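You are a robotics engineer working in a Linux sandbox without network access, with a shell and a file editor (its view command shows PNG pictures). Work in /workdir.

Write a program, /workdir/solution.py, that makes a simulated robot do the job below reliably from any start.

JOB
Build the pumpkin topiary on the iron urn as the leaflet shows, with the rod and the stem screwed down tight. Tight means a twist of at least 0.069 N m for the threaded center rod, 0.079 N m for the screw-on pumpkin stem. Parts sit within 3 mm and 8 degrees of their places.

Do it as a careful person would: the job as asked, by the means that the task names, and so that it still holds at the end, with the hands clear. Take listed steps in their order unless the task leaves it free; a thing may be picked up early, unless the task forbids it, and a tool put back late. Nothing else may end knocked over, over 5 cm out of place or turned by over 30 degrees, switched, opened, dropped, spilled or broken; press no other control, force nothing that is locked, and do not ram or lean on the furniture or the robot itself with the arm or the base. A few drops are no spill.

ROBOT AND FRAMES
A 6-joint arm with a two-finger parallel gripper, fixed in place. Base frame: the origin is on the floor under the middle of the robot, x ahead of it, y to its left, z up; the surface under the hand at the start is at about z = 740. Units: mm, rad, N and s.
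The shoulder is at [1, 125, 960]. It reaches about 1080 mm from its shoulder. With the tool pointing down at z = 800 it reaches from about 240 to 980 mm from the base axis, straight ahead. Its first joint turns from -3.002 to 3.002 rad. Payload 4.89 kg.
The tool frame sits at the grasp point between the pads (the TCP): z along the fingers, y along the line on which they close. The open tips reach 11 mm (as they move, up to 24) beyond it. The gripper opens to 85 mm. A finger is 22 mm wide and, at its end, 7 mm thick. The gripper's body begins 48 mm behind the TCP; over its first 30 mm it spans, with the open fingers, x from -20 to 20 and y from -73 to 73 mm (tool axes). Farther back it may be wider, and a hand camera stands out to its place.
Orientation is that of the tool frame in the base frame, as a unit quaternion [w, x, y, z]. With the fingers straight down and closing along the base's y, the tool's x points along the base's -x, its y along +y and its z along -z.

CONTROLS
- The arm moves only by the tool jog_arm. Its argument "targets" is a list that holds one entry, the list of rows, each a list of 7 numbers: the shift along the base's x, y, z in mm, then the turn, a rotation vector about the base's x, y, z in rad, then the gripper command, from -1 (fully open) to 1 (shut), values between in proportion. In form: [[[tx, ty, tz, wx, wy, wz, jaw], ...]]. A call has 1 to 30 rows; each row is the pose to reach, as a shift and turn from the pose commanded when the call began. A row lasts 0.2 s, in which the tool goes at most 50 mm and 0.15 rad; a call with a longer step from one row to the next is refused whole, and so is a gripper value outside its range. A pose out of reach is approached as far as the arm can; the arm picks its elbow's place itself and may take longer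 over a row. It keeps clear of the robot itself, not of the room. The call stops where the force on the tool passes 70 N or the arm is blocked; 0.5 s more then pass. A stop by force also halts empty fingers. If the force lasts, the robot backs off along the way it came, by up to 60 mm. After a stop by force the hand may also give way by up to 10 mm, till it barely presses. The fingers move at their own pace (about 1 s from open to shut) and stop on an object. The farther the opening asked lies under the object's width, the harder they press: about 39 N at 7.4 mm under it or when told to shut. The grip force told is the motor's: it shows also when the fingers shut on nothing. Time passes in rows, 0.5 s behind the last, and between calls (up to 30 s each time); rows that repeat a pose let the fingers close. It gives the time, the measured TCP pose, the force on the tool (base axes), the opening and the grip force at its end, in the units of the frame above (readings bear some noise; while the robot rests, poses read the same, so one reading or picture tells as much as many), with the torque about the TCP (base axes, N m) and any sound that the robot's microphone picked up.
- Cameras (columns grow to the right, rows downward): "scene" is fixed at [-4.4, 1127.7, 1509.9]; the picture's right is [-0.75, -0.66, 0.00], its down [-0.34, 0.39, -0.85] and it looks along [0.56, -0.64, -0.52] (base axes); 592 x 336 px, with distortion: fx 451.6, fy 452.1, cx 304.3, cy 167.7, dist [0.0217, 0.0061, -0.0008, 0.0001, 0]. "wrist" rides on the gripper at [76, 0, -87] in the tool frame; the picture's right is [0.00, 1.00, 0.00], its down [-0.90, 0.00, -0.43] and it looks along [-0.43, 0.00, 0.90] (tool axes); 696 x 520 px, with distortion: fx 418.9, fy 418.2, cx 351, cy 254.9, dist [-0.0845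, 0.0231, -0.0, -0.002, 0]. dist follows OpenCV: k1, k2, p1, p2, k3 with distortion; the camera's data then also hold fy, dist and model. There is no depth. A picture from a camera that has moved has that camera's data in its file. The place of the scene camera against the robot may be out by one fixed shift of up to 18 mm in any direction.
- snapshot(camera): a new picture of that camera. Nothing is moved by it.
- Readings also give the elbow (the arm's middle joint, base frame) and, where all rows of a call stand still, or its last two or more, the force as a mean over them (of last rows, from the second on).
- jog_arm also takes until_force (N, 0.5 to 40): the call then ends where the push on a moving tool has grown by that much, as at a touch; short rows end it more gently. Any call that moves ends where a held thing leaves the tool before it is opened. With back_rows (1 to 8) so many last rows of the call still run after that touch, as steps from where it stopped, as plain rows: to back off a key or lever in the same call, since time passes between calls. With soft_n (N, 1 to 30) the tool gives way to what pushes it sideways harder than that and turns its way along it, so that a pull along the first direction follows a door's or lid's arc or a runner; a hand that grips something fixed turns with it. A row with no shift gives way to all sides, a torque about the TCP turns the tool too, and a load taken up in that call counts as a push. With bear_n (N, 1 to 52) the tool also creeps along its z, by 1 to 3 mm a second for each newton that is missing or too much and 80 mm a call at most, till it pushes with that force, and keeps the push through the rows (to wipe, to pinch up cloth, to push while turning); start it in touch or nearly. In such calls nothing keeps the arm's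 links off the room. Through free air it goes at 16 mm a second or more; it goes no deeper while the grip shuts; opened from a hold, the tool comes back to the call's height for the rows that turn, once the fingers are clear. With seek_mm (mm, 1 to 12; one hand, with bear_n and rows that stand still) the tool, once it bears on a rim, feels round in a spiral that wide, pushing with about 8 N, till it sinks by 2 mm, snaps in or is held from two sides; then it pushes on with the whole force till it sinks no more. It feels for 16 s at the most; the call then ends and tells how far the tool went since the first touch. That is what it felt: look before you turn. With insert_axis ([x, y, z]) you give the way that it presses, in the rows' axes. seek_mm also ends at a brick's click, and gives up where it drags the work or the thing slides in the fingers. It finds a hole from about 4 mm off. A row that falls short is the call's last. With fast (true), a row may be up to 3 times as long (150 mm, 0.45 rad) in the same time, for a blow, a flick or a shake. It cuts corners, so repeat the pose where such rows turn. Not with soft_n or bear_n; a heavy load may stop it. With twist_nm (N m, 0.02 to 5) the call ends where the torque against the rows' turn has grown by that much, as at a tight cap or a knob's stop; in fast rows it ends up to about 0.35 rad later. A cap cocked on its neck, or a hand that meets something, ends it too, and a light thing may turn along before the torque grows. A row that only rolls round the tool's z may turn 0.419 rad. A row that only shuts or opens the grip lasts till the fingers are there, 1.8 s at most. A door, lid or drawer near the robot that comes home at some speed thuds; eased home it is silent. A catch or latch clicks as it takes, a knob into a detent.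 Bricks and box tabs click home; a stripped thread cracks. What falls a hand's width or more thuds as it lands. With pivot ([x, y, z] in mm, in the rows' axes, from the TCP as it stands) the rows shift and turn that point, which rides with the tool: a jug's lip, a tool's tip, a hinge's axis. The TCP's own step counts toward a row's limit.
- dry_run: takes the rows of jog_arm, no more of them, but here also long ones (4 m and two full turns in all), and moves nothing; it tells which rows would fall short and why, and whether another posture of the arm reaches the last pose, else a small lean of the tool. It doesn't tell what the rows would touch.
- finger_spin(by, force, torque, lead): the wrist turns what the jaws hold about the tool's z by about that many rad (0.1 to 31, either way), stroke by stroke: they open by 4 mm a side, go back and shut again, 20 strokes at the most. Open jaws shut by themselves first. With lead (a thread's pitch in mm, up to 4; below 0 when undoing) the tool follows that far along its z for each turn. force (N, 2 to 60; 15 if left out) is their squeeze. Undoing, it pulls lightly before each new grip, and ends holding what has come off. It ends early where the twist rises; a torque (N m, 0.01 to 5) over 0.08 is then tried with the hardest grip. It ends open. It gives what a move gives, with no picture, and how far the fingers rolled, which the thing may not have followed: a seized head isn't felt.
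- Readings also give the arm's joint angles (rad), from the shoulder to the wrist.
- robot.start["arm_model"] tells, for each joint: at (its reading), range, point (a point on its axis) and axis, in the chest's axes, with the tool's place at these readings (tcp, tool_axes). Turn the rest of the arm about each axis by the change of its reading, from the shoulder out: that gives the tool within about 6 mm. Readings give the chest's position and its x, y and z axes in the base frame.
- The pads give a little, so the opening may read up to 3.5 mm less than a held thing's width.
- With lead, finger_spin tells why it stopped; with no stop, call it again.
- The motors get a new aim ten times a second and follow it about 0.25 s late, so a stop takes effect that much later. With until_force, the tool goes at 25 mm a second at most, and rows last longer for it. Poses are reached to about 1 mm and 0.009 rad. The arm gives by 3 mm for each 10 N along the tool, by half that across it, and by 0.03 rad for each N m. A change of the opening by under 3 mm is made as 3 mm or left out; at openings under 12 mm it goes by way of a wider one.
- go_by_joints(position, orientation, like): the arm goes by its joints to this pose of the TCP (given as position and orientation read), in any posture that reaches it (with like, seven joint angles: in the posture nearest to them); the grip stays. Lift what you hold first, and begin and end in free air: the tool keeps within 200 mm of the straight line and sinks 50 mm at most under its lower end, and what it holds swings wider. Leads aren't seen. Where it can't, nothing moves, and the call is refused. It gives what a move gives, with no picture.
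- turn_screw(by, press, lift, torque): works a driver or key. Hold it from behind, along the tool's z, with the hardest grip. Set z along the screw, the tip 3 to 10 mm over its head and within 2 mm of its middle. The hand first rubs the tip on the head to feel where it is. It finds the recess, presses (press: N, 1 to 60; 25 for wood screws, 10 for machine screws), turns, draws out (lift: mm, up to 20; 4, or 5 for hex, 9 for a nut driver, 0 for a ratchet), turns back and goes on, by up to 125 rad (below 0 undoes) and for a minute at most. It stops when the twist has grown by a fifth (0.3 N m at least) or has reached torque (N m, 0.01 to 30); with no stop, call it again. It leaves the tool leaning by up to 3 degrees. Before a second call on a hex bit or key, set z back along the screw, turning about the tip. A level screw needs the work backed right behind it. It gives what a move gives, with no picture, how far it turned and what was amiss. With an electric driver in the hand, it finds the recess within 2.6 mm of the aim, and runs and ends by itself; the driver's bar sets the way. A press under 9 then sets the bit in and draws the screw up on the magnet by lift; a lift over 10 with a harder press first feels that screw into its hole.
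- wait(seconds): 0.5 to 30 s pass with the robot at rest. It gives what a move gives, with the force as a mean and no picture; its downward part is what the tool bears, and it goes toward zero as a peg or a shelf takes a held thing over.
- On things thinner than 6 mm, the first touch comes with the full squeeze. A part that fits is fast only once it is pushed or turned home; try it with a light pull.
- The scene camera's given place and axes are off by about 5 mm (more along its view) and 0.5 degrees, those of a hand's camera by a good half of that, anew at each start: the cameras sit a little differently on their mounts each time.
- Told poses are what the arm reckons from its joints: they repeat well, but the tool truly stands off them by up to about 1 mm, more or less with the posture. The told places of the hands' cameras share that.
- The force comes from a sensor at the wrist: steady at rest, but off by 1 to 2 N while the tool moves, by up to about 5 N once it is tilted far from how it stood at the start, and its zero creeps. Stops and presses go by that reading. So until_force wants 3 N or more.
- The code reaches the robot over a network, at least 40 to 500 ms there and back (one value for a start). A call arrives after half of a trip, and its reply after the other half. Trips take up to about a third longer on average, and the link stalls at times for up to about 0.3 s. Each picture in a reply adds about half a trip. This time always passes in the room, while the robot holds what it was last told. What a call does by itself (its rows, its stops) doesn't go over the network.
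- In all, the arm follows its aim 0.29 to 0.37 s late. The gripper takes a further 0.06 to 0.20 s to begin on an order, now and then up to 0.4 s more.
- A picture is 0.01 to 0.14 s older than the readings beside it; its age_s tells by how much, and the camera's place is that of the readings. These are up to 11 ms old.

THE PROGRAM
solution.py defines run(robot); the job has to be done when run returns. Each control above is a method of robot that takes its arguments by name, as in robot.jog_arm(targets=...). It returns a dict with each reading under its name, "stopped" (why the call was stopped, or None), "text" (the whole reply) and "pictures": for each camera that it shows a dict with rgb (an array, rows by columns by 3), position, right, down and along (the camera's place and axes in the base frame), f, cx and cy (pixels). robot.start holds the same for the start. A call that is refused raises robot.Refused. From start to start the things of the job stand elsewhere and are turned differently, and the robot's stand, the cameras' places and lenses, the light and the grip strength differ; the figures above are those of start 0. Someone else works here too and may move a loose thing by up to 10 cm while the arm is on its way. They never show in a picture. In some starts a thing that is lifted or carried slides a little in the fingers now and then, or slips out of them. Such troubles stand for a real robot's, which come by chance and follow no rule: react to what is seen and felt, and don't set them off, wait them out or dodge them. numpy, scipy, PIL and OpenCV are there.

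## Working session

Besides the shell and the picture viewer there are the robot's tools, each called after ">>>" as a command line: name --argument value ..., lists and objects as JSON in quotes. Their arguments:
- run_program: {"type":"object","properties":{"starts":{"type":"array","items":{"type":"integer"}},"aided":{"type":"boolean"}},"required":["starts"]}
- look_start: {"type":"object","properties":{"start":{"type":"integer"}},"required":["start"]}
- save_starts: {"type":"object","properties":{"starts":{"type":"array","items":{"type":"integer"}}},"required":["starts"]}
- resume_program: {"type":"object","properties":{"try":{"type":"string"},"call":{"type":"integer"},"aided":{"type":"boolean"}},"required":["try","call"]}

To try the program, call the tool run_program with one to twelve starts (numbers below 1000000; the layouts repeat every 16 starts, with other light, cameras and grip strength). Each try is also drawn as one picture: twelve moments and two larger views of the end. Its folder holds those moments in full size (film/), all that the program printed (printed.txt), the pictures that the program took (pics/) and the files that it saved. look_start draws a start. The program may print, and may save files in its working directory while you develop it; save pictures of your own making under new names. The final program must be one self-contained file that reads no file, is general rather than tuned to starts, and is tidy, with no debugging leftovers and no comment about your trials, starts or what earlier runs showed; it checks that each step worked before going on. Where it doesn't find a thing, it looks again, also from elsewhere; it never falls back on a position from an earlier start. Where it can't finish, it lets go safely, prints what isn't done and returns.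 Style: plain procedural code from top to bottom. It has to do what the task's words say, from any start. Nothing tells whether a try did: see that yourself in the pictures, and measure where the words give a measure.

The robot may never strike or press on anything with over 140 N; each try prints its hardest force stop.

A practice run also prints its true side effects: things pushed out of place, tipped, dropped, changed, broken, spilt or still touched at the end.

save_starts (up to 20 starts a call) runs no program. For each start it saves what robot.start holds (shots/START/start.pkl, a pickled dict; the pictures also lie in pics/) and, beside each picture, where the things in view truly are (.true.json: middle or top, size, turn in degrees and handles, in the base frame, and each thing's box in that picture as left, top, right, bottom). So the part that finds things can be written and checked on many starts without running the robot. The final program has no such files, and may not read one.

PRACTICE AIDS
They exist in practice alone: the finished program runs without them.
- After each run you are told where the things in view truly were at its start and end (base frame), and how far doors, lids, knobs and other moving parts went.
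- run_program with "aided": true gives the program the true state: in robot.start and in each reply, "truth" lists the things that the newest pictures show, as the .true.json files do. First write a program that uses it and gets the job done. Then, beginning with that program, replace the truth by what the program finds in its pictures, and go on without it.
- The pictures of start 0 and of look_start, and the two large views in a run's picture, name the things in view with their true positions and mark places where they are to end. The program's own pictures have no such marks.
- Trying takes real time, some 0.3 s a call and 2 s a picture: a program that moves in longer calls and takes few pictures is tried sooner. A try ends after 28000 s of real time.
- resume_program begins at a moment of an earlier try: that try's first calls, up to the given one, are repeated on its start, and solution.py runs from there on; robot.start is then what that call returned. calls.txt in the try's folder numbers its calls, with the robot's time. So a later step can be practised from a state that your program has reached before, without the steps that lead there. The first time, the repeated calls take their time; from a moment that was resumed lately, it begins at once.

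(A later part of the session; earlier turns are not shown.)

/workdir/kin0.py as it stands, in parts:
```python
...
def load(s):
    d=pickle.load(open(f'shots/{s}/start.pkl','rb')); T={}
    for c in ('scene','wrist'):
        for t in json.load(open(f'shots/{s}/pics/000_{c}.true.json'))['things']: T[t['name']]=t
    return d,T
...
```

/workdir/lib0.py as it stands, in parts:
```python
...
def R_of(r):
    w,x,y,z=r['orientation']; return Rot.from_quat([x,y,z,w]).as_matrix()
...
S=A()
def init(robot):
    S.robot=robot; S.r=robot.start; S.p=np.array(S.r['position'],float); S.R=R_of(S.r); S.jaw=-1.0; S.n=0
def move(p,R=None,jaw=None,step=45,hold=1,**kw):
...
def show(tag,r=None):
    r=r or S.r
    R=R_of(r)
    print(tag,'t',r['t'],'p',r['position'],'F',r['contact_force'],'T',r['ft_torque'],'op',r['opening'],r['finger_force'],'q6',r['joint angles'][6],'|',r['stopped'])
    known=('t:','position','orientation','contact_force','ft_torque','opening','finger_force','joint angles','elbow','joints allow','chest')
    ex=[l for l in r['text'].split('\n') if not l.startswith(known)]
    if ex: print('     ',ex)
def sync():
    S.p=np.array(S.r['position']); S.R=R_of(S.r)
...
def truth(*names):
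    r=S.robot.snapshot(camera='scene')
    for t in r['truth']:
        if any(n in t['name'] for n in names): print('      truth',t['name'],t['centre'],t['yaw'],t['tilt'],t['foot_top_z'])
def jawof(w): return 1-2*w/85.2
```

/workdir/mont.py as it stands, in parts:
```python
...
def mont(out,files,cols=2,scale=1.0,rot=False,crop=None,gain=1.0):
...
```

View /workdir/v/a.png

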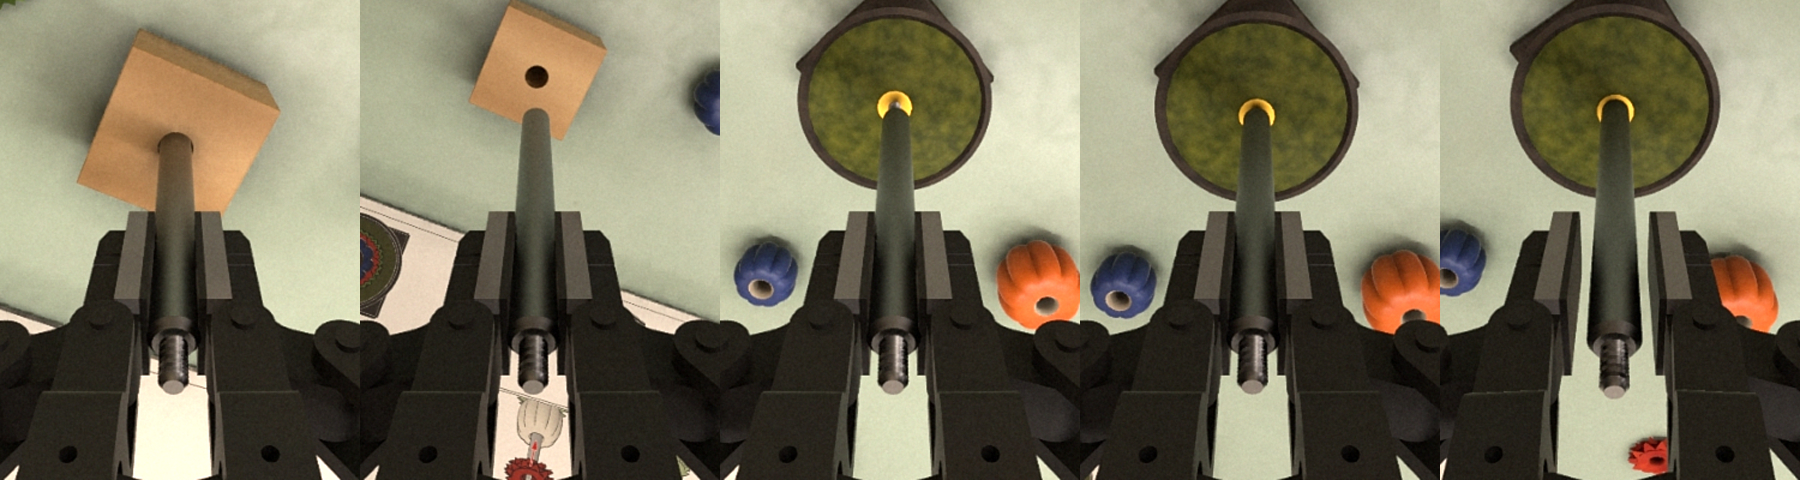

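```bash
cd /workdir; tail -3 runs/004_start3/calls.txt; cp lib0.py solution.py; cat >> solution.py <<'EOF'
def run(robot):
    init(robot); S.r=robot.wait(seconds=0.5); sync(); show('start')
    move(S.p,jaw=1,hold=5); show('grip')
    for k in range(14):
        move(S.p,Rot.from_euler('z',-0.02).as_matrix()@S.R,hold=3); print(k,S.r['joint angles'][6],S.r['ft_torque'],S.r['contact_force'],S.r['stopped'],[l for l in S.r['text'].split('\n') if 'sound' in l or 'mean' in l])
        if k%3==2: truth('center','urn')
        if abs(S.r['ft_torque'][2])>0.2: break
    move(S.p,jaw=jawof(30),hold=5); show('open'); truth('center','urn')
EOF
```

```text
31 199.6 s finger_spin
32 199.8 s snapshot
33 200.0 s snapshot
```

>>> resume_program --try "004_start3" --call 32 --aided true

```text
start 3: the program ran to its end; ended at 229 s after 22 calls; force stops 0; side effects: none; picture: runs/005_start3/film.png
truly, at the start (base frame, mm): cast iron urn middle [511.0, 432.0, 780.0], turned -122.0 degrees; large orange stacking pumpkin middle [622.0, 570.0, 762.0], turned -142.0 degrees; green leaf collar middle [637.0, 172.0, 744.0], turned 16.0 degrees; medium white stacking pumpkin middle [548.0, 270.0, 759.0], turned -80.0 degrees; red leaf collar middle [833.0, 620.0, 744.0], turned 35.0 degrees; small blue stacking pumpkin middle [673.0, 387.0, 756.0], turned -108.0 degrees; threaded center rod middle [689.0, 266.0, 815.0], turned -97.0 degrees; screw-on pumpkin stem middle [531.0, 165.0, 750.0], turned -61.0 degrees; rod holder middle [689.0, 266.0, 757.0], turned -97.0 degrees; topiary leaflet middle [925.0, 275.0, 873.0], turned -97.0 degrees
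truly, at the end (base frame, mm): cast iron urn middle [511.0, 432.0, 780.0], turned -122.0 degrees; large orange stacking pumpkin middle [622.0, 570.0, 762.0], turned -142.0 degrees; green leaf collar middle [637.0, 172.0, 744.0], turned 16.0 degrees; medium white stacking pumpkin middle [548.0, 270.0, 759.0], turned -80.0 degrees; red leaf collar middle [833.0, 620.0, 744.0], turned 35.0 degrees; small blue stacking pumpkin middle [673.0, 387.0, 756.0], turned -108.0 degrees; threaded center rod middle [511.0, 432.0, 882.0], turned -97.0 degrees; screw-on pumpkin stem middle [531.0, 165.0, 750.0], turned -61.0 degrees; rod holder middle [689.0, 266.0, 757.0], turned -97.0 degrees; topiary leaflet middle [925.0, 275.0, 873.0], turned -97.0 degrees
start t 201.0 p [510.1, 430.6, 927.6] F [-0.1, 0.0, 0.0] T [-0.02, -0.03, 0.0] op 18.4 0.1 q6 0.117 | None
      ['mean force: [-0.09, 0.03, 0.09]']
grip t 203.4 p [510.1, 430.6, 927.7] F [-0.3, 0.0, 0.1] T [-0.02, -0.08, 0.0] op 12.1 35.6 q6 0.117 | None
      ['mean force: [-0.12, 0.1, 0.14]']
0 0.133 [-0.09, -0.06, 0.07] [-0.3, 0.4, 0.1] None ['mean force: [-0.18, 0.3, 0.15]']
1 0.155 [-0.02, -0.02, 0.09] [0.0, 0.0, 0.0] None ['mean force: [0.05, 0.02, -0.02]']
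2 0.171 [-0.02, 0.0, 0.07] [0.1, 0.0, 0.1] None ['mean force: [-0.08, 0.14, -0.05]']
      truth cast iron urn [511.0, 432.0, 780.0] -122.0 0 [740.0, 820.0]
      truth threaded center rod [511.0, 432.0, 882.0] -89.0 0 [812.0, 953.0]
3 0.194 [0.01, 0.01, 0.08] [0.2, -0.2, 0.2] None ['mean force: [0.03, -0.07, 0.21]']
4 0.216 [-0.01, 0.02, 0.12] [0.4, 0.0, -0.3] None ['mean force: [0.29, 0.14, -0.05]']
5 0.23 [-0.03, 0.03, 0.08] [0.3, 0.2, 0.4] None ['mean force: [0.13, 0.33, 0.29]']
      truth cast iron urn [511.0, 432.0, 780.0] -122.0 0 [740.0, 820.0]
      truth threaded center rod [511.0, 432.0, 882.0] -92.0 0 [812.0, 953.0]
6 0.257 [-0.02, -0.01, 0.08] [0.1, 0.3, 0.0] None ['mean force: [-0.01, 0.36, 0.0]']
7 0.274 [-0.09, -0.04, 0.11] [-0.2, 0.5, -0.1] None ['mean force: [-0.11, 0.25, 0.01]']
8 0.298 [-0.04, 0.06, 0.1] [0.4, 0.2, 0.4] None ['mean force: [0.18, 0.23, 0.42]']
      truth cast iron urn [511.0, 432.0, 780.0] -122.0 0 [740.0, 820.0]
      truth threaded center rod [511.0, 432.0, 882.0] -95.0 0 [812.0, 953.0]
9 0.314 [-0.09, 0.03, 0.09] [0.4, 0.6, -0.1] None ['mean force: [0.2, 0.47, -0.05]']
10 0.337 [-0.02, -0.01, 0.09] [0.1, 0.3, -0.6] None ['mean force: [0.06, 0.38, -0.49]']
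11 0.358 [-0.17, -0.08, 0.08] [0.1, 0.0, 0.1] None ['mean force: [0.08, -0.04, -0.05]']
      truth cast iron urn [511.0, 432.0, 780.0] -122.0 0 [740.0, 820.0]
      truth threaded center rod [511.0, 432.0, 882.0] -97.0 0 [812.0, 953.0]
12 0.38 [-0.01, -0.04, 0.08] [-0.4, -0.1, -0.2] None ['mean force: [-0.39, -0.14, -0.13]']
13 0.394 [-0.02, 0.02, 0.1] [-0.1, 0.1, 0.3] None ['mean force: [-0.02, 0.11, 0.13]']
open t 229.0 p [509.7, 430.8, 927.5] F [0.6, 0.0, 0.0] T [-0.01, 0.07, -0.01] op 29.5 0.1 q6 0.405 | None
      ['mean force: [0.43, -0.06, 0.05]']
      truth cast iron urn [511.0, 432.0, 780.0] -122.0 0 [740.0, 820.0]
      truth threaded center rod [511.0, 432.0, 882.0] -97.0 0 [812.0, 953.0]
```

```bash
cd /workdir; cp lib0.py solution.py; cat >> solution.py <<'EOF'
def tq(n=6):
    return np.mean([S.robot.wait(seconds=0.5)['ft_torque'][2] for i in range(n)])
def run(robot):
    init(robot); S.r=robot.wait(seconds=0.5); sync(); print('zero',tq())
    move(S.p,jaw=1,hold=5); show('grip')
    for k in range(10):
        move(S.p,Rot.from_euler('z',0.15).as_matrix()@S.R,hold=2); print('undo',k,S.r['joint angles'][6],round(tq(3),3))
    for k in range(28):
        move(S.p,Rot.from_euler('z',-0.15).as_matrix()@S.R,hold=2); r=robot.snapshot(camera='scene')
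        print(k,S.r['joint angles'][6],round(tq(),3),S.r['stopped'],[l for l in S.r['text'].split('\n') if 'sound' in l or 'hear' in l],[t['yaw'] for t in r['truth'] if 'urn' in t['name'] or 'center' in t['name']])
    move(S.p,jaw=jawof(30),hold=5); show('open'); truth('center','urn')
EOF
```

```text
(no output)
```

>>> resume_program --try "004_start3" --call 32 --aided true

```text
start 3: the program ran to its end; ended at 516 s after 274 calls; force stops 0; side effects: none; picture: runs/006_start3/film.png
truly, at the start (base frame, mm): cast iron urn middle [511.0, 432.0, 780.0], turned -122.0 degrees; large orange stacking pumpkin middle [622.0, 570.0, 762.0], turned -142.0 degrees; green leaf collar middle [637.0, 172.0, 744.0], turned 16.0 degrees; medium white stacking pumpkin middle [548.0, 270.0, 759.0], turned -80.0 degrees; red leaf collar middle [833.0, 620.0, 744.0], turned 35.0 degrees; small blue stacking pumpkin middle [673.0, 387.0, 756.0], turned -108.0 degrees; threaded center rod middle [689.0, 266.0, 815.0], turned -97.0 degrees; screw-on pumpkin stem middle [531.0, 165.0, 750.0], turned -61.0 degrees; rod holder middle [689.0, 266.0, 757.0], turned -97.0 degrees; topiary leaflet middle [925.0, 275.0, 873.0], turned -97.0 degrees
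truly, at the end (base frame, mm): cast iron urn middle [512.0, 424.0, 780.0], turned -133.0 degrees; large orange stacking pumpkin middle [622.0, 570.0, 762.0], turned -142.0 degrees; green leaf collar middle [637.0, 172.0, 744.0], turned 16.0 degrees; medium white stacking pumpkin middle [548.0, 270.0, 759.0], turned -80.0 degrees; red leaf collar middle [833.0, 620.0, 744.0], turned 35.0 degrees; small blue stacking pumpkin middle [673.0, 387.0, 756.0], turned -108.0 degrees; threaded center rod middle [512.0, 424.0, 882.0], turned -108.0 degrees; screw-on pumpkin stem middle [531.0, 165.0, 750.0], turned -61.0 degrees; rod holder middle [689.0, 266.0, 757.0], turned -97.0 degrees; topiary leaflet middle [925.0, 275.0, 873.0], turned -97.0 degrees
zero -0.0033333333333333335
grip t 210.6 p [510.1, 430.6, 927.6] F [-0.2, 0.0, 0.0] T [-0.03, -0.05, -0.01] op 12.1 36.3 q6 0.117 | None
      ['mean force: [-0.18, 0.06, 0.13]']
undo 0 -0.037 -0.017
undo 1 -0.19 -0.003
undo 2 -0.337 -0.007
undo 3 -0.492 -0.023
undo 4 -0.648 0.01
undo 5 -0.792 -0.02
undo 6 -0.949 -0.013
undo 7 -1.1 -0.02
undo 8 -1.248 -0.007
undo 9 -1.403 -0.01
0 -1.251 -0.018 None [] [-122.0, -9.0]
1 -1.098 0.003 None [] [-122.0, -17.0]
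2 -0.953 0.0 None [] [-122.0, -25.0]
3 -0.801 0.002 None [] [-122.0, -34.0]
4 -0.644 -0.002 None [] [-122.0, -43.0]
5 -0.494 -0.012 None [] [-122.0, -51.0]
6 -0.346 -0.022 None [] [-122.0, -60.0]
7 -0.19 0.002 None [] [-122.0, -68.0]
8 -0.038 0.0 None [] [-122.0, -77.0]
9 0.11 0.012 None [] [-122.0, -85.0]
10 0.264 0.038 None [] [-122.0, -93.0]
11 0.417 0.023 None [] [-122.0, -97.0]
12 0.564 0.115 None [] [-122.0, -97.0]
13 0.719 0.075 None [] [-122.0, -97.0]
14 0.873 0.05 None [] [-122.0, -98.0]
15 1.028 0.02 None [] [-122.0, -98.0]
16 1.176 0.002 None [] [-124.0, -99.0]
17 1.325 0.067 None [] [-124.0, -99.0]
18 1.477 0.065 None [] [-124.0, -99.0]
19 1.625 0.018 None [] [-124.0, -99.0]
20 1.78 0.057 None [] [-127.0, -102.0]
21 1.925 0.055 None [] [-128.0, -103.0]
22 2.075 0.04 None [] [-129.0, -104.0]
23 2.22 0.06 None [] [-130.0, -105.0]
24 2.375 0.06 None [] [-131.0, -107.0]
25 2.524 0.045 None [] [-132.0, -107.0]
26 2.669 0.058 None [] [-132.0, -108.0]
27 2.817 0.117 None [] [-133.0, -108.0]
open t 515.3 p [512.9, 428.9, 927.9] F [-0.4, 0.1, -0.2] T [-0.01, -0.07, -0.01] op 30.4 0.0 q6 2.819 | None
      ['mean force: [0.1, -0.21, -0.22]']
      truth cast iron urn [512.0, 424.0, 780.0] -133.0 0 [740.0, 820.0]
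      truth threaded center rod [512.0, 424.0, 882.0] -108.0 0 [812.0, 953.0]
```

```bash
cd /workdir; cp lib0.py solution.py; cat >> solution.py <<'EOF'
def yaws():
    r=S.robot.snapshot(camera='scene')
    return [(t['yaw'],t['centre'][:2]) for t in r['truth'] if 'urn' in t['name'] or 'center' in t['name']]
def turn(a,n=1,hold=0,**kw):
    S.r=S.robot.jog_arm(targets=[[[0,0,0,0,0,-a*(i+1)/n,1] for i in range(n)]+[[0,0,0,0,0,-a,1]]*hold],**kw); return S.r
def run(robot):
    init(robot); S.r=robot.wait(seconds=0.5); sync()
    move(S.p,jaw=1,hold=5); show('grip')
    turn(-0.4,4); print(yaws())
    for k in range(18):
        r=turn(0.04); T=[r['ft_torque'][2]]+[robot.wait(seconds=0.5)['ft_torque'][2] for i in range(3)]
        print(k,r['joint angles'][6],T,r['contact_force'],yaws())
    for k in range(8):
        r=turn(-0.04); print('undo',k,r['joint angles'][6],r['ft_torque'][2],yaws())
    for tw in (0.05,0.08,0.11,0.15,0.2):
        turn(-0.3,3); move(S.r['position'],R_of(S.r),jaw=jawof(25),hold=3) if 0 else None
        r=turn(0.9,15,twist_nm=tw); print('tw',tw,r['joint angles'][6],r['ft_torque'],r['stopped'],yaws())
    sync(); move(S.p,jaw=jawof(30),hold=5); show('open'); truth('center','urn')
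EOF
```

```text
(no output)
```

>>> resume_program --try "004_start3" --call 32 --aided true

```text
start 3: the program ran to its end; ended at 328 s after 127 calls; force stops 0; side effects: none; picture: runs/007_start3/film.png
truly, at the start (base frame, mm): cast iron urn middle [511.0, 432.0, 780.0], turned -122.0 degrees; large orange stacking pumpkin middle [622.0, 570.0, 762.0], turned -142.0 degrees; green leaf collar middle [637.0, 172.0, 744.0], turned 16.0 degrees; medium white stacking pumpkin middle [548.0, 270.0, 759.0], turned -80.0 degrees; red leaf collar middle [833.0, 620.0, 744.0], turned 35.0 degrees; small blue stacking pumpkin middle [673.0, 387.0, 756.0], turned -108.0 degrees; threaded center rod middle [689.0, 266.0, 815.0], turned -97.0 degrees; screw-on pumpkin stem middle [531.0, 165.0, 750.0], turned -61.0 degrees; rod holder middle [689.0, 266.0, 757.0], turned -97.0 degrees; topiary leaflet middle [925.0, 275.0, 873.0], turned -97.0 degrees
truly, at the end (base frame, mm): cast iron urn middle [511.0, 432.0, 780.0], turned -122.0 degrees; large orange stacking pumpkin middle [622.0, 570.0, 762.0], turned -142.0 degrees; green leaf collar middle [637.0, 172.0, 744.0], turned 16.0 degrees; medium white stacking pumpkin middle [548.0, 270.0, 759.0], turned -80.0 degrees; red leaf collar middle [833.0, 620.0, 744.0], turned 35.0 degrees; small blue stacking pumpkin middle [673.0, 387.0, 756.0], turned -108.0 degrees; threaded center rod middle [511.0, 432.0, 882.0], turned -97.0 degrees; screw-on pumpkin stem middle [531.0, 165.0, 750.0], turned -61.0 degrees; rod holder middle [689.0, 266.0, 757.0], turned -97.0 degrees; topiary leaflet middle [925.0, 275.0, 873.0], turned -97.0 degrees

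11 0.197 [0.1, 0.07, 0.05, 0.04] [0.0, 0.1, 0.3] [(-122.0, [511.0, 432.0]), (-89.0, [511.0, 432.0])]
12 0.23 [0.11, 0.05, 0.03, 0.02] [0.3, 0.3, 0.4] [(-122.0, [511.0, 432.0]), (-91.0, [511.0, 432.0])]
13 0.276 [0.12, 0.09, 0.06, 0.06] [0.2, 0.6, -0.2] [(-122.0, [511.0, 432.0]), (-93.0, [511.0, 432.0])]
14 0.314 [0.12, 0.08, 0.06, 0.04] [-0.1, 0.8, -0.1] [(-122.0, [511.0, 432.0]), (-95.0, [511.0, 432.0])]
15 0.356 [0.1, 0.04, 0.03, -0.01] [-1.0, 0.4, 0.1] [(-122.0, [511.0, 432.0]), (-95.0, [511.0, 432.0])]
16 0.396 [0.14, 0.08, 0.05, 0.0] [0.2, 1.0, 0.0] [(-122.0, [511.0, 432.0]), (-97.0, [511.0, 432.0])]
17 0.431 [0.17, 0.15, 0.15, 0.15] [0.1, 0.4, 0.0] [(-122.0, [511.0, 432.0]), (-97.0, [511.0, 432.0])]
undo 0 0.405 -0.13 [(-122.0, [511.0, 432.0]), (-95.0, [511.0, 432.0])]
undo 1 0.365 -0.12 [(-122.0, [511.0, 432.0]), (-93.0, [511.0, 432.0])]
undo 2 0.323 -0.13 [(-122.0, [511.0, 432.0]), (-91.0, [511.0, 432.0])]
undo 3 0.281 -0.11 [(-122.0, [511.0, 432.0]), (-89.0, [511.0, 432.0])]
undo 4 0.237 -0.11 [(-122.0, [511.0, 432.0]), (-86.0, [511.0, 432.0])]
undo 5 0.201 -0.1 [(-122.0, [511.0, 432.0]), (-84.0, [511.0, 432.0])]
undo 6 0.162 -0.09 [(-122.0, [511.0, 432.0]), (-82.0, [511.0, 432.0])]
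undo 7 0.115 -0.07 [(-122.0, [511.0, 432.0]), (-80.0, [511.0, 432.0])]
tw 0.05 0.033 [-0.02, 0.05, -0.03] stopped in row 5: the torque grew by the amount asked; the commanded pose is now the measured one [(-122.0, [511.0, 432.0]), (-75.0, [511.0, 432.0])]
tw 0.08 0.225 [-0.04, 0.01, -0.11] stopped in row 9: the torque grew by the amount asked; the commanded pose is now the measured one [(-122.0, [511.0, 432.0]), (-85.0, [511.0, 432.0])]
tw 0.11 0.283 [0.04, -0.04, -0.11] stopped in row 7: the torque grew by the amount asked; the commanded pose is now the measured one [(-122.0, [511.0, 432.0]), (-89.0, [511.0, 432.0])]
tw 0.15 0.452 [-0.02, 0.04, -0.14] stopped in row 9: the torque grew by the amount asked; the commanded pose is now the measured one [(-122.0, [511.0, 432.0]), (-96.0, [511.0, 432.0])]
tw 0.2 0.51 [-0.1, 0.0, -0.13] stopped in row 7: the torque grew by the amount asked; the commanded pose is now the measured one [(-122.0, [511.0, 432.0]), (-97.0, [511.0, 432.0])]
open t 327.1 p [509.6, 431.0, 927.5] F [0.2, 0.4, -0.1] T [-0.06, 0.0, 0.01] op 29.5 0.1 q6 0.508 | None
      ['mean force: [0.17, 0.56, -0.03]']
      truth cast iron urn [511.0, 432.0, 780.0] -122.0 0 [740.0, 820.0]
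      truth threaded center rod [511.0, 432.0, 882.0] -97.0 0 [812.0, 953.0]
```

```bash
cd /workdir; head -16 runs/007_start3/printed.txt | cut -c1-150
```

```text
grip t 203.4 p [510.1, 430.6, 927.7] F [0.0, 0.0, 0.1] T [-0.03, -0.04, 0.0] op 12.1 35.6 q6 0.117 | None
      ['mean force: [-0.12, 0.1, 0.14]']
[(-122.0, [511.0, 432.0]), (-63.0, [511.0, 432.0])]
0 -0.255 [0.01, -0.01, 0.0, -0.01] [0.3, -0.1, 0.3] [(-122.0, [511.0, 432.0]), (-65.0, [511.0, 432.0])]
1 -0.208 [0.0, -0.01, -0.01, -0.01] [0.3, -0.1, -0.1] [(-122.0, [511.0, 432.0]), (-68.0, [511.0, 432.0])]
2 -0.171 [0.02, 0.01, 0.01, 0.0] [0.2, 0.3, 0.3] [(-122.0, [511.0, 432.0]), (-70.0, [511.0, 432.0])]
3 -0.131 [0.02, 0.01, 0.01, 0.0] [-0.1, -0.2, -0.1] [(-122.0, [511.0, 432.0]), (-72.0, [511.0, 432.0])]
4 -0.089 [0.05, 0.03, 0.02, 0.02] [0.0, 0.1, -0.1] [(-122.0, [511.0, 432.0]), (-74.0, [511.0, 432.0])]
5 -0.049 [0.03, 0.02, 0.03, 0.02] [-0.1, 0.3, -0.4] [(-122.0, [511.0, 432.0]), (-77.0, [511.0, 432.0])]
6 -0.01 [0.05, 0.05, 0.03, 0.02] [0.1, 0.5, 0.2] [(-122.0, [511.0, 432.0]), (-79.0, [511.0, 432.0])]
7 0.033 [0.07, 0.05, 0.04, 0.04] [0.1, 0.0, 0.4] [(-122.0, [511.0, 432.0]), (-81.0, [511.0, 432.0])]
8 0.073 [-0.03, -0.02, -0.02, -0.03] [0.4, 0.4, 0.4] [(-122.0, [511.0, 432.0]), (-83.0, [511.0, 432.0])]
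9 0.11 [0.1, 0.07, 0.04, 0.04] [-0.2, 0.3, 0.1] [(-122.0, [511.0, 432.0]), (-85.0, [511.0, 432.0])]
10 0.15 [0.09, 0.05, 0.04, 0.03] [0.0, 0.3, 0.0] [(-122.0, [511.0, 432.0]), (-87.0, [511.0, 432.0])]
11 0.197 [0.1, 0.07, 0.05, 0.04] [0.0, 0.1, 0.3] [(-122.0, [511.0, 432.0]), (-89.0, [511.0, 432.0])]
12 0.23 [0.11, 0.05, 0.03, 0.02] [0.3, 0.3, 0.4] [(-122.0, [511.0, 432.0]), (-91.0, [511.0, 432.0])]
```

>>> save_starts --starts '[16,17,18,19,20,21,22,23,24,25,26,27,28,29,30,31,32,33,34,35]'

```text
shots/16: start.pkl, pics/000_scene.true.json, pics/000_wrist.true.json
shots/17: start.pkl, pics/000_scene.true.json, pics/000_wrist.true.json
shots/18: start.pkl, pics/000_scene.true.json, pics/000_wrist.true.json
shots/19: start.pkl, pics/000_scene.true.json, pics/000_wrist.true.json
shots/20: start.pkl, pics/000_scene.true.json, pics/000_wrist.true.json
shots/21: start.pkl, pics/000_scene.true.json, pics/000_wrist.true.json
shots/22: start.pkl, pics/000_scene.true.json, pics/000_wrist.true.json
shots/23: start.pkl, pics/000_scene.true.json, pics/000_wrist.true.json
shots/24: start.pkl, pics/000_scene.true.json, pics/000_wrist.true.json
shots/25: start.pkl, pics/000_scene.true.json, pics/000_wrist.true.json
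shots/26: start.pkl, pics/000_scene.true.json, pics/000_wrist.true.json
shots/27: start.pkl, pics/000_scene.true.json, pics/000_wrist.true.json
shots/28: start.pkl, pics/000_scene.true.json, pics/000_wrist.true.json
shots/29: start.pkl, pics/000_scene.true.json, pics/000_wrist.true.json
shots/30: start.pkl, pics/000_scene.true.json, pics/000_wrist.true.json
shots/31: start.pkl, pics/000_scene.true.json, pics/000_wrist.true.json
shots/32: start.pkl, pics/000_scene.true.json, pics/000_wrist.true.json
shots/33: start.pkl, pics/000_scene.true.json, pics/000_wrist.true.json
shots/34: start.pkl, pics/000_scene.true.json, pics/000_wrist.true.json
shots/35: start.pkl, pics/000_scene.true.json, pics/000_wrist.true.json
```

>>> save_starts --starts '[36,37,38,39,40,41,42,43,44,45,46,47,48,49,50,51,52,53,54,55]'

```text
shots/36: start.pkl, pics/000_scene.true.json, pics/000_wrist.true.json
shots/37: start.pkl, pics/000_scene.true.json, pics/000_wrist.true.json
shots/38: start.pkl, pics/000_scene.true.json, pics/000_wrist.true.json
shots/39: start.pkl, pics/000_scene.true.json, pics/000_wrist.true.json
shots/40: start.pkl, pics/000_scene.true.json, pics/000_wrist.true.json
shots/41: start.pkl, pics/000_scene.true.json, pics/000_wrist.true.json
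shots/42: start.pkl, pics/000_scene.true.json, pics/000_wrist.true.json
shots/43: start.pkl, pics/000_scene.true.json, pics/000_wrist.true.json
shots/44: start.pkl, pics/000_scene.true.json, pics/000_wrist.true.json
shots/45: start.pkl, pics/000_scene.true.json, pics/000_wrist.true.json
shots/46: start.pkl, pics/000_scene.true.json, pics/000_wrist.true.json
shots/47: start.pkl, pics/000_scene.true.json, pics/000_wrist.true.json
shots/48: start.pkl, pics/000_scene.true.json, pics/000_wrist.true.json
shots/49: start.pkl, pics/000_scene.true.json, pics/000_wrist.true.json
shots/50: start.pkl, pics/000_scene.true.json, pics/000_wrist.true.json
shots/51: start.pkl, pics/000_scene.true.json, pics/000_wrist.true.json
shots/52: start.pkl, pics/000_scene.true.json, pics/000_wrist.true.json
shots/53: start.pkl, pics/000_scene.true.json, pics/000_wrist.true.json
shots/54: start.pkl, pics/000_scene.true.json, pics/000_wrist.true.json
shots/55: start.pkl, pics/000_scene.true.json, pics/000_wrist.true.json
```

>>> save_starts --starts '[56,57,58,59,60,61,62,63,64,65,66,67,68,69,70,71,72,73,74,75]'

```text
shots/56: start.pkl, pics/000_scene.true.json, pics/000_wrist.true.json
shots/57: start.pkl, pics/000_scene.true.json, pics/000_wrist.true.json
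shots/58: start.pkl, pics/000_scene.true.json, pics/000_wrist.true.json
shots/59: start.pkl, pics/000_scene.true.json, pics/000_wrist.true.json
shots/60: start.pkl, pics/000_scene.true.json, pics/000_wrist.true.json
shots/61: start.pkl, pics/000_scene.true.json, pics/000_wrist.true.json
shots/62: start.pkl, pics/000_scene.true.json, pics/000_wrist.true.json
shots/63: start.pkl, pics/000_scene.true.json, pics/000_wrist.true.json
shots/64: start.pkl, pics/000_scene.true.json, pics/000_wrist.true.json
shots/65: start.pkl, pics/000_scene.true.json, pics/000_wrist.true.json
shots/66: start.pkl, pics/000_scene.true.json, pics/000_wrist.true.json
shots/67: start.pkl, pics/000_scene.true.json, pics/000_wrist.true.json
shots/68: start.pkl, pics/000_scene.true.json, pics/000_wrist.true.json
shots/69: start.pkl, pics/000_scene.true.json, pics/000_wrist.true.json
shots/70: start.pkl, pics/000_scene.true.json, pics/000_wrist.true.json
shots/71: start.pkl, pics/000_scene.true.json, pics/000_wrist.true.json
shots/72: start.pkl, pics/000_scene.true.json, pics/000_wrist.true.json
shots/73: start.pkl, pics/000_scene.true.json, pics/000_wrist.true.json
shots/74: start.pkl, pics/000_scene.true.json, pics/000_wrist.true.json
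shots/75: start.pkl, pics/000_scene.true.json, pics/000_wrist.true.json
```

```bash
cd /workdir; cat > cam0.py <<'EOF'
import numpy as np,cv2
def project(c,P):
    Q=(np.asarray(P,float)-c['position'])@np.array([c['right'],c['down'],c['along']]).T
    z=np.maximum(Q[...,2],1e-3); x=Q[...,0]/z; y=Q[...,1]/z; k1,k2,p1,p2,k3=c['dist']; r=np.minimum(x*x+y*y,4)
    g=1+r*(k1+r*(k2+r*k3))
    return np.stack([c['cx']+c['f']*(x*g+2*p1*x*y+p2*(r+2*x*x)),c['cy']+c['fy']*(y*g+p1*(r+2*y*y)+2*p2*x*y)],-1)
EOF
python3 -c "
from cam0 import *; from kin0 import load; from mont import *
ims=[]
X,Y=np.meshgrid(np.arange(1400,-200,-5.),np.arange(1100,-1200,-5.),indexing='ij')
for s in range(16):
    d,T=load(s); c=d['pictures']['scene']
    uv=project(c,np.stack([X,Y,X*0+740],-1)).astype(np.float32)
    a=cv2.remap(c['rgb'][:,:,::-1].copy(),uv[...,0],uv[...,1],cv2.INTER_LINEAR)
    cv2.circle(a,(220,268),185,(0,0,255),1);cv2.circle(a,(220,268),8,(0,0,255),1)
    cv2.putText(a,str(s),(5,25),0,1,(0,0,255),2); ims.append(a)
mont('v/a.png',ims,cols=4)
import json
for s in (0,16,32,48,64,3,19,35):
    d,T=load(s); print(s,d['position'],d['pictures']['scene']['position'],d['pictures']['wrist']['f'],d['pictures']['wrist']['dist'],[t['centre'][:2]+[t['yaw']] for k,t in T.items() if 'urn' in k or 'stem' in k])
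"
```

```text
0 [369.4, 294.8, 1046.5] [  -4.4 1127.7 1509.9] 418.9 [-0.0845  0.0231 -0.     -0.002   0.    ] [[655.0, 389.0, 179.0], [563.0, 254.0, -100.0]]
16 [366.5, 486.0, 1073.5] [ 277.8  846.5 1470.7] 418.9 [-0.0845  0.0231 -0.     -0.002   0.    ] [[655.0, 389.0, 179.0], [563.0, 254.0, -100.0]]
32 [515.6, 384.2, 1066.8] [ -81.6 1034.6 1527.3] 418.9 [-0.0845  0.0231 -0.     -0.002   0.    ] [[655.0, 389.0, 179.0], [563.0, 254.0, -100.0]]
48 [617.9, 167.6, 1073.7] [ 195.8  769.5 1468.6] 418.9 [-0.0845  0.0231 -0.     -0.002   0.    ] [[655.0, 389.0, 179.0], [563.0, 254.0, -100.0]]
64 [538.6, 222.3, 1040.6] [ 277.9  886.1 1432.2] 418.9 [-0.0845  0.0231 -0.     -0.002   0.    ] [[655.0, 389.0, 179.0], [563.0, 254.0, -100.0]]
3 [619.5, 155.8, 1029.8] [  73.2 1276.9 1622. ] 418.9 [-0.0845  0.0231 -0.     -0.002   0.    ] [[511.0, 432.0, -122.0], [531.0, 165.0, -61.0]]
19 [152.7, 485.4, 1050.4] [  46.4 1048.9 1366.4] 418.9 [-0.0845  0.0231 -0.     -0.002   0.    ] [[511.0, 432.0, -122.0], [531.0, 165.0, -61.0]]
35 [526.3, 268.6, 1087.4] [ 340.7  914.7 1597.7] 418.9 [-0.0845  0.0231 -0.     -0.002   0.    ] [[511.0, 432.0, -122.0], [531.0, 165.0, -61.0]]
```

View /workdir/v/a.png

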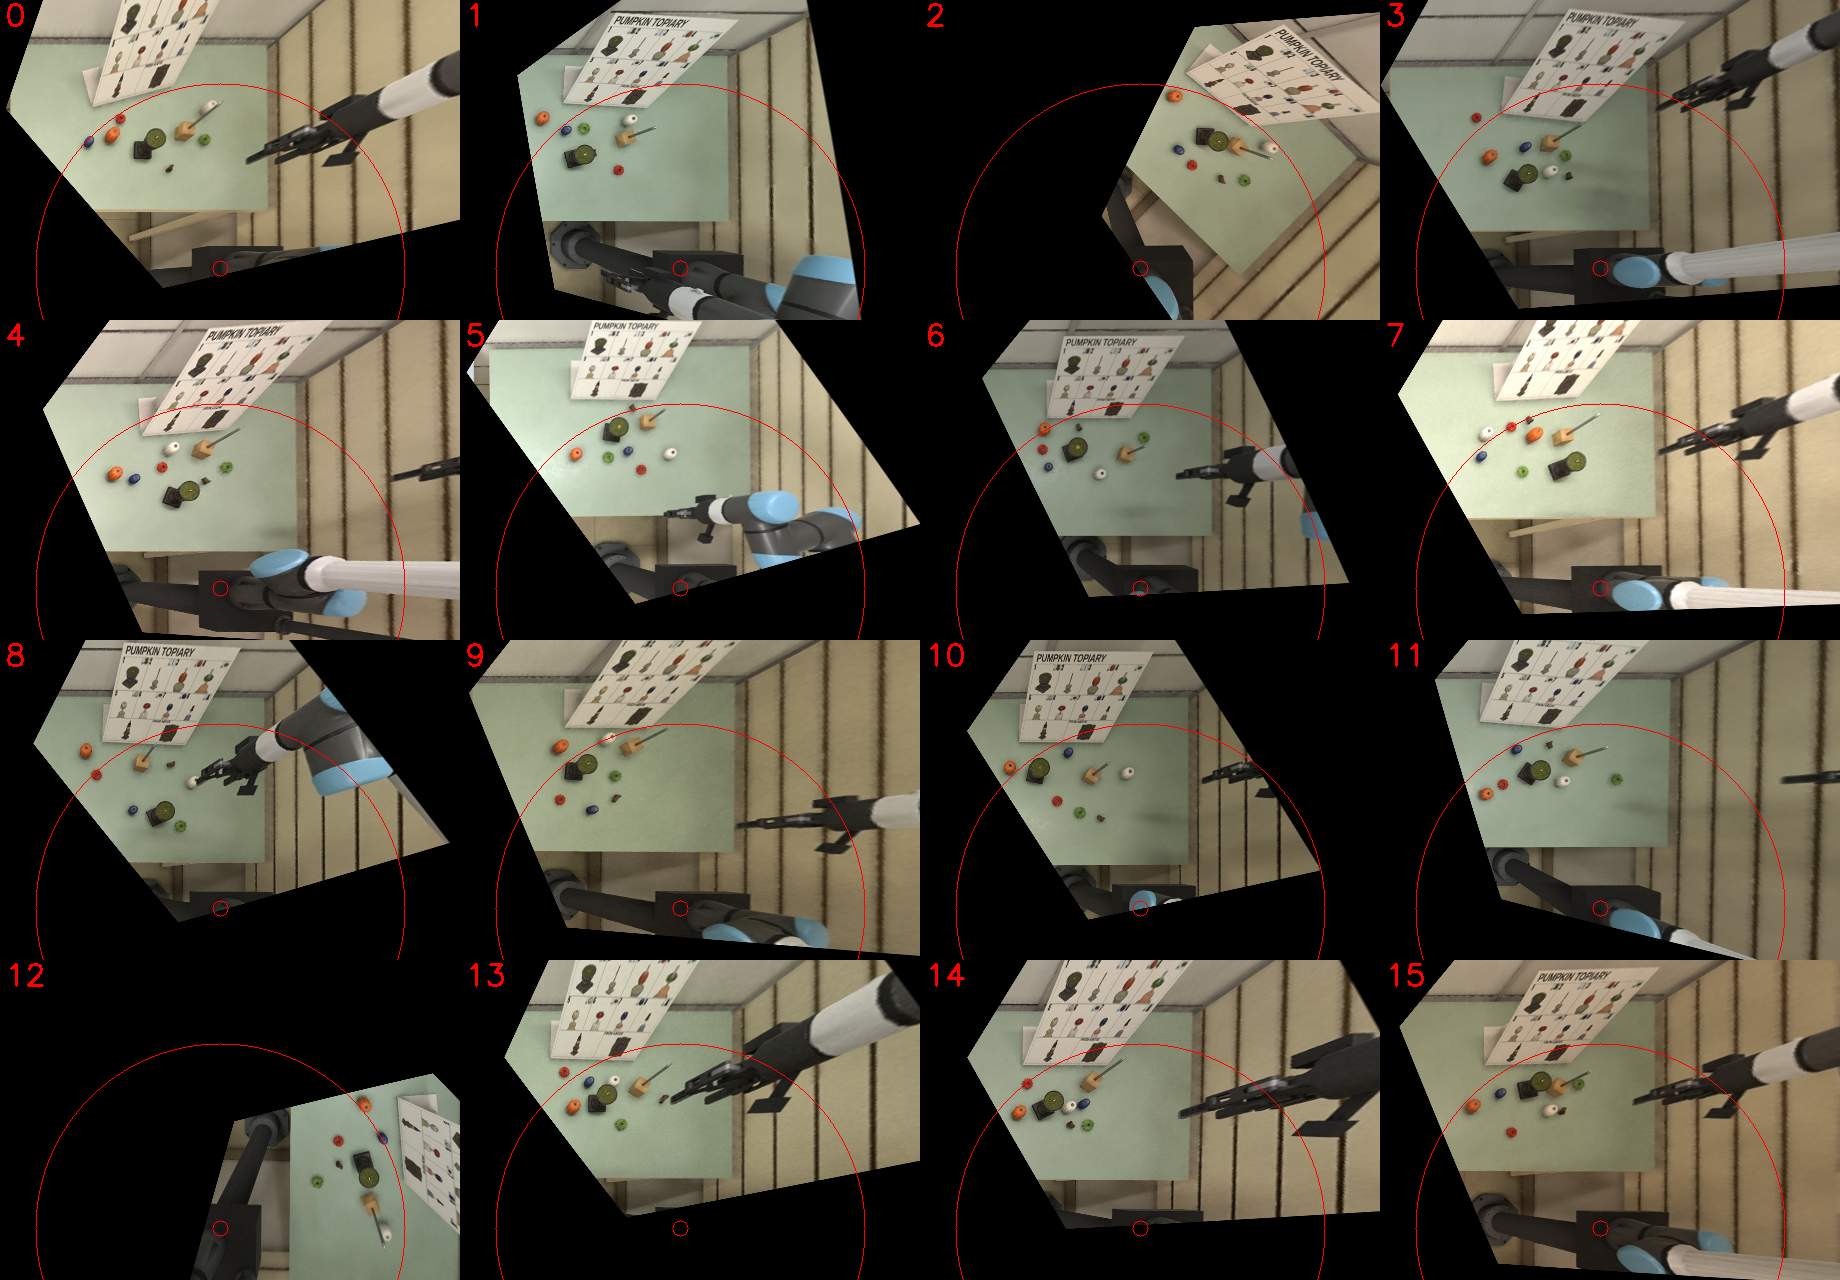

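```bash
cd /workdir; cat > col0.py <<'EOF'
from cam0 import *; from kin0 import load
import numpy as np
def feat(rgb):
    L=np.log(rgb.astype(np.float32)+8)
    return np.stack([L[...,0]-L[...,1],L[...,2]-L[...,1],L[...,1]],-1)
out={}
for s in range(76):
    d,T=load(s)
    for cn in ('scene','wrist'):
        c=d['pictures'][cn]; F=feat(cv2.GaussianBlur(c['rgb'],(0,0),0.6)); H,W=F.shape[:2]
        def samp(P):
            uv=project(c,P).reshape(-1,2); ok=(uv[:,0]>2)&(uv[:,0]<W-3)&(uv[:,1]>2)&(uv[:,1]<(H-3 if cn=='scene' else 310))
            if ok.mean()<0.9: return None
            uv=uv[ok].round().astype(int); return F[uv[:,1],uv[:,0]]
        a=np.linspace(0,6.28,40); ring=lambda r:np.stack([r*np.cos(a),r*np.sin(a),0*a],1)
        import json
        B={t['name']:t['box'] for t in json.load(open(f'shots/{s}/pics/000_{cn}.true.json'))['things']}
        for n,t in T.items():
            if n not in B or 'leaflet' in n: continue
            l,u,r,b=B[n]
            if cn=='wrist' and (b>315 or l<5 or r>W-5 or u<5): continue
            p=np.array(t['centre']); tab=samp(np.array([p[0],p[1],740])+ring(75))
            if tab is None: continue
            tab=np.median(tab,0); out.setdefault(('table',cn),[]).append(tab)
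            cx,cy=(l+r)/2,(u+b)/2; w,h=(r-l)*0.3,(b-u)*0.3
            if 'urn' in n: cy=u+(b-u)*(0.22 if cn=='scene' else 0.55); h*=0.4
            v=F[int(cy-h):int(cy+h)+1,int(cx-w):int(cx+w)+1].reshape(-1,3)
            out.setdefault((n,cn),[]).append(np.median(v,0)-tab)
np.set_printoptions(precision=2,suppress=True,linewidth=200)
for k in sorted(out):
    v=np.array(out[k]); print(k[0][:16].ljust(16),k[1],len(v),*[np.percentile(v[:,i],[1,10,50,90,99]) for i in range(3)])
EOF
python3 col0.py
```

```text
Traceback (most recent call last):
  File "/workdir/col0.py", line 17, in <module>
    B={t['name']:t['box'] for t in json.load(open(f'shots/{s}/pics/000_{cn}.true.json'))['things']}
                 ~^^^^^^^
KeyError: 'box'
```

```bash
cd /workdir; sed -i "s/\['things'\]}$/['things'] if 'box' in t}/" col0.py; python3 col0.py
```

```text
cast iron urn    scene 76 [0.03 0.04 0.04 0.05 0.05] [-0.53 -0.51 -0.5  -0.47 -0.45] [-0.66 -0.63 -0.57 -0.52 -0.42]
cast iron urn    wrist 7 [0.02 0.03 0.04 0.04 0.04] [-0.53 -0.53 -0.52 -0.49 -0.48] [-0.64 -0.63 -0.61 -0.6  -0.59]
green leaf colla scene 76 [-0.15 -0.14 -0.14 -0.13 -0.11] [-0.58 -0.56 -0.53 -0.5  -0.42] [-0.46 -0.4  -0.35 -0.32 -0.29]
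green leaf colla wrist 14 [-0.16 -0.15 -0.15 -0.14 -0.14] [-0.61 -0.6  -0.58 -0.57 -0.57] [-0.41 -0.4  -0.37 -0.32 -0.31]
large orange sta scene 67 [0.62 0.65 0.69 0.72 0.74] [-0.57 -0.53 -0.45 -0.37 -0.32] [-0.79 -0.73 -0.53 -0.48 -0.46]
large orange sta wrist 1 [0.67 0.67 0.67 0.67 0.67] [-0.42 -0.42 -0.42 -0.42 -0.42] [-0.63 -0.63 -0.63 -0.63 -0.63]
medium white sta scene 76 [0.08 0.1  0.11 0.12 0.12] [0.01 0.02 0.04 0.05 0.06] [-0.15  0.04  0.12  0.19  0.27]
medium white sta wrist 5 [0.08 0.08 0.1  0.1  0.1 ] [-0.    0.    0.03  0.03  0.03] [-0.02  0.02  0.12  0.18  0.19]
red leaf collar  scene 76 [0.93 1.   1.04 1.05 1.07] [-0.2  -0.19 -0.16 -0.13 -0.12] [-1.19 -1.14 -1.1  -1.07 -1.03]
red leaf collar  wrist 8 [1.06 1.06 1.07 1.08 1.09] [-0.2  -0.2  -0.19 -0.17 -0.17] [-1.2  -1.19 -1.17 -1.15 -1.13]
rod holder       scene 26 [0.26 0.26 0.27 0.28 0.28] [-0.28 -0.27 -0.25 -0.23 -0.23] [-0.4  -0.34 -0.24 -0.2  -0.17]
rod holder       wrist 5 [0.25 0.25 0.25 0.26 0.26] [-0.22 -0.22 -0.21 -0.2  -0.2 ] [-0.21 -0.21 -0.19 -0.16 -0.16]
screw-on pumpkin scene 76 [0.15 0.18 0.23 0.27 0.27] [-0.21 -0.18 -0.15 -0.12 -0.1 ] [-1.23 -1.03 -0.88 -0.78 -0.69]
screw-on pumpkin wrist 13 [0.26 0.26 0.28 0.28 0.29] [-0.19 -0.19 -0.18 -0.17 -0.16] [-1.02 -1.01 -0.93 -0.88 -0.84]
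small blue stack scene 73 [-0.09 -0.08 -0.05 -0.02  0.  ] [0.35 0.39 0.46 0.49 0.51] [-1.12 -1.02 -0.88 -0.79 -0.75]
small blue stack wrist 5 [-0.03 -0.03 -0.01 -0.   -0.  ] [0.35 0.36 0.36 0.41 0.42] [-1.01 -0.94 -0.81 -0.78 -0.77]
table            scene 622 [-0.11 -0.08 -0.04 -0.01  0.04] [-0.24 -0.21 -0.16 -0.12 -0.08] [4.87 4.96 5.09 5.24 5.42]
table            wrist 60 [-0.08 -0.06 -0.03 -0.01  0.  ] [-0.22 -0.2  -0.16 -0.12 -0.08] [4.91 4.97 5.16 5.3  5.41]
threaded center  scene 76 [-0.    0.01  0.02  0.04  0.09] [-0.06 -0.03 -0.02  0.    0.01] [-0.63 -0.59 -0.54 -0.45 -0.36]
threaded center  wrist 2 [-0.    0.    0.02  0.03  0.04] [-0.04 -0.04 -0.03 -0.03 -0.02] [-0.28 -0.27 -0.23 -0.19 -0.18]
```

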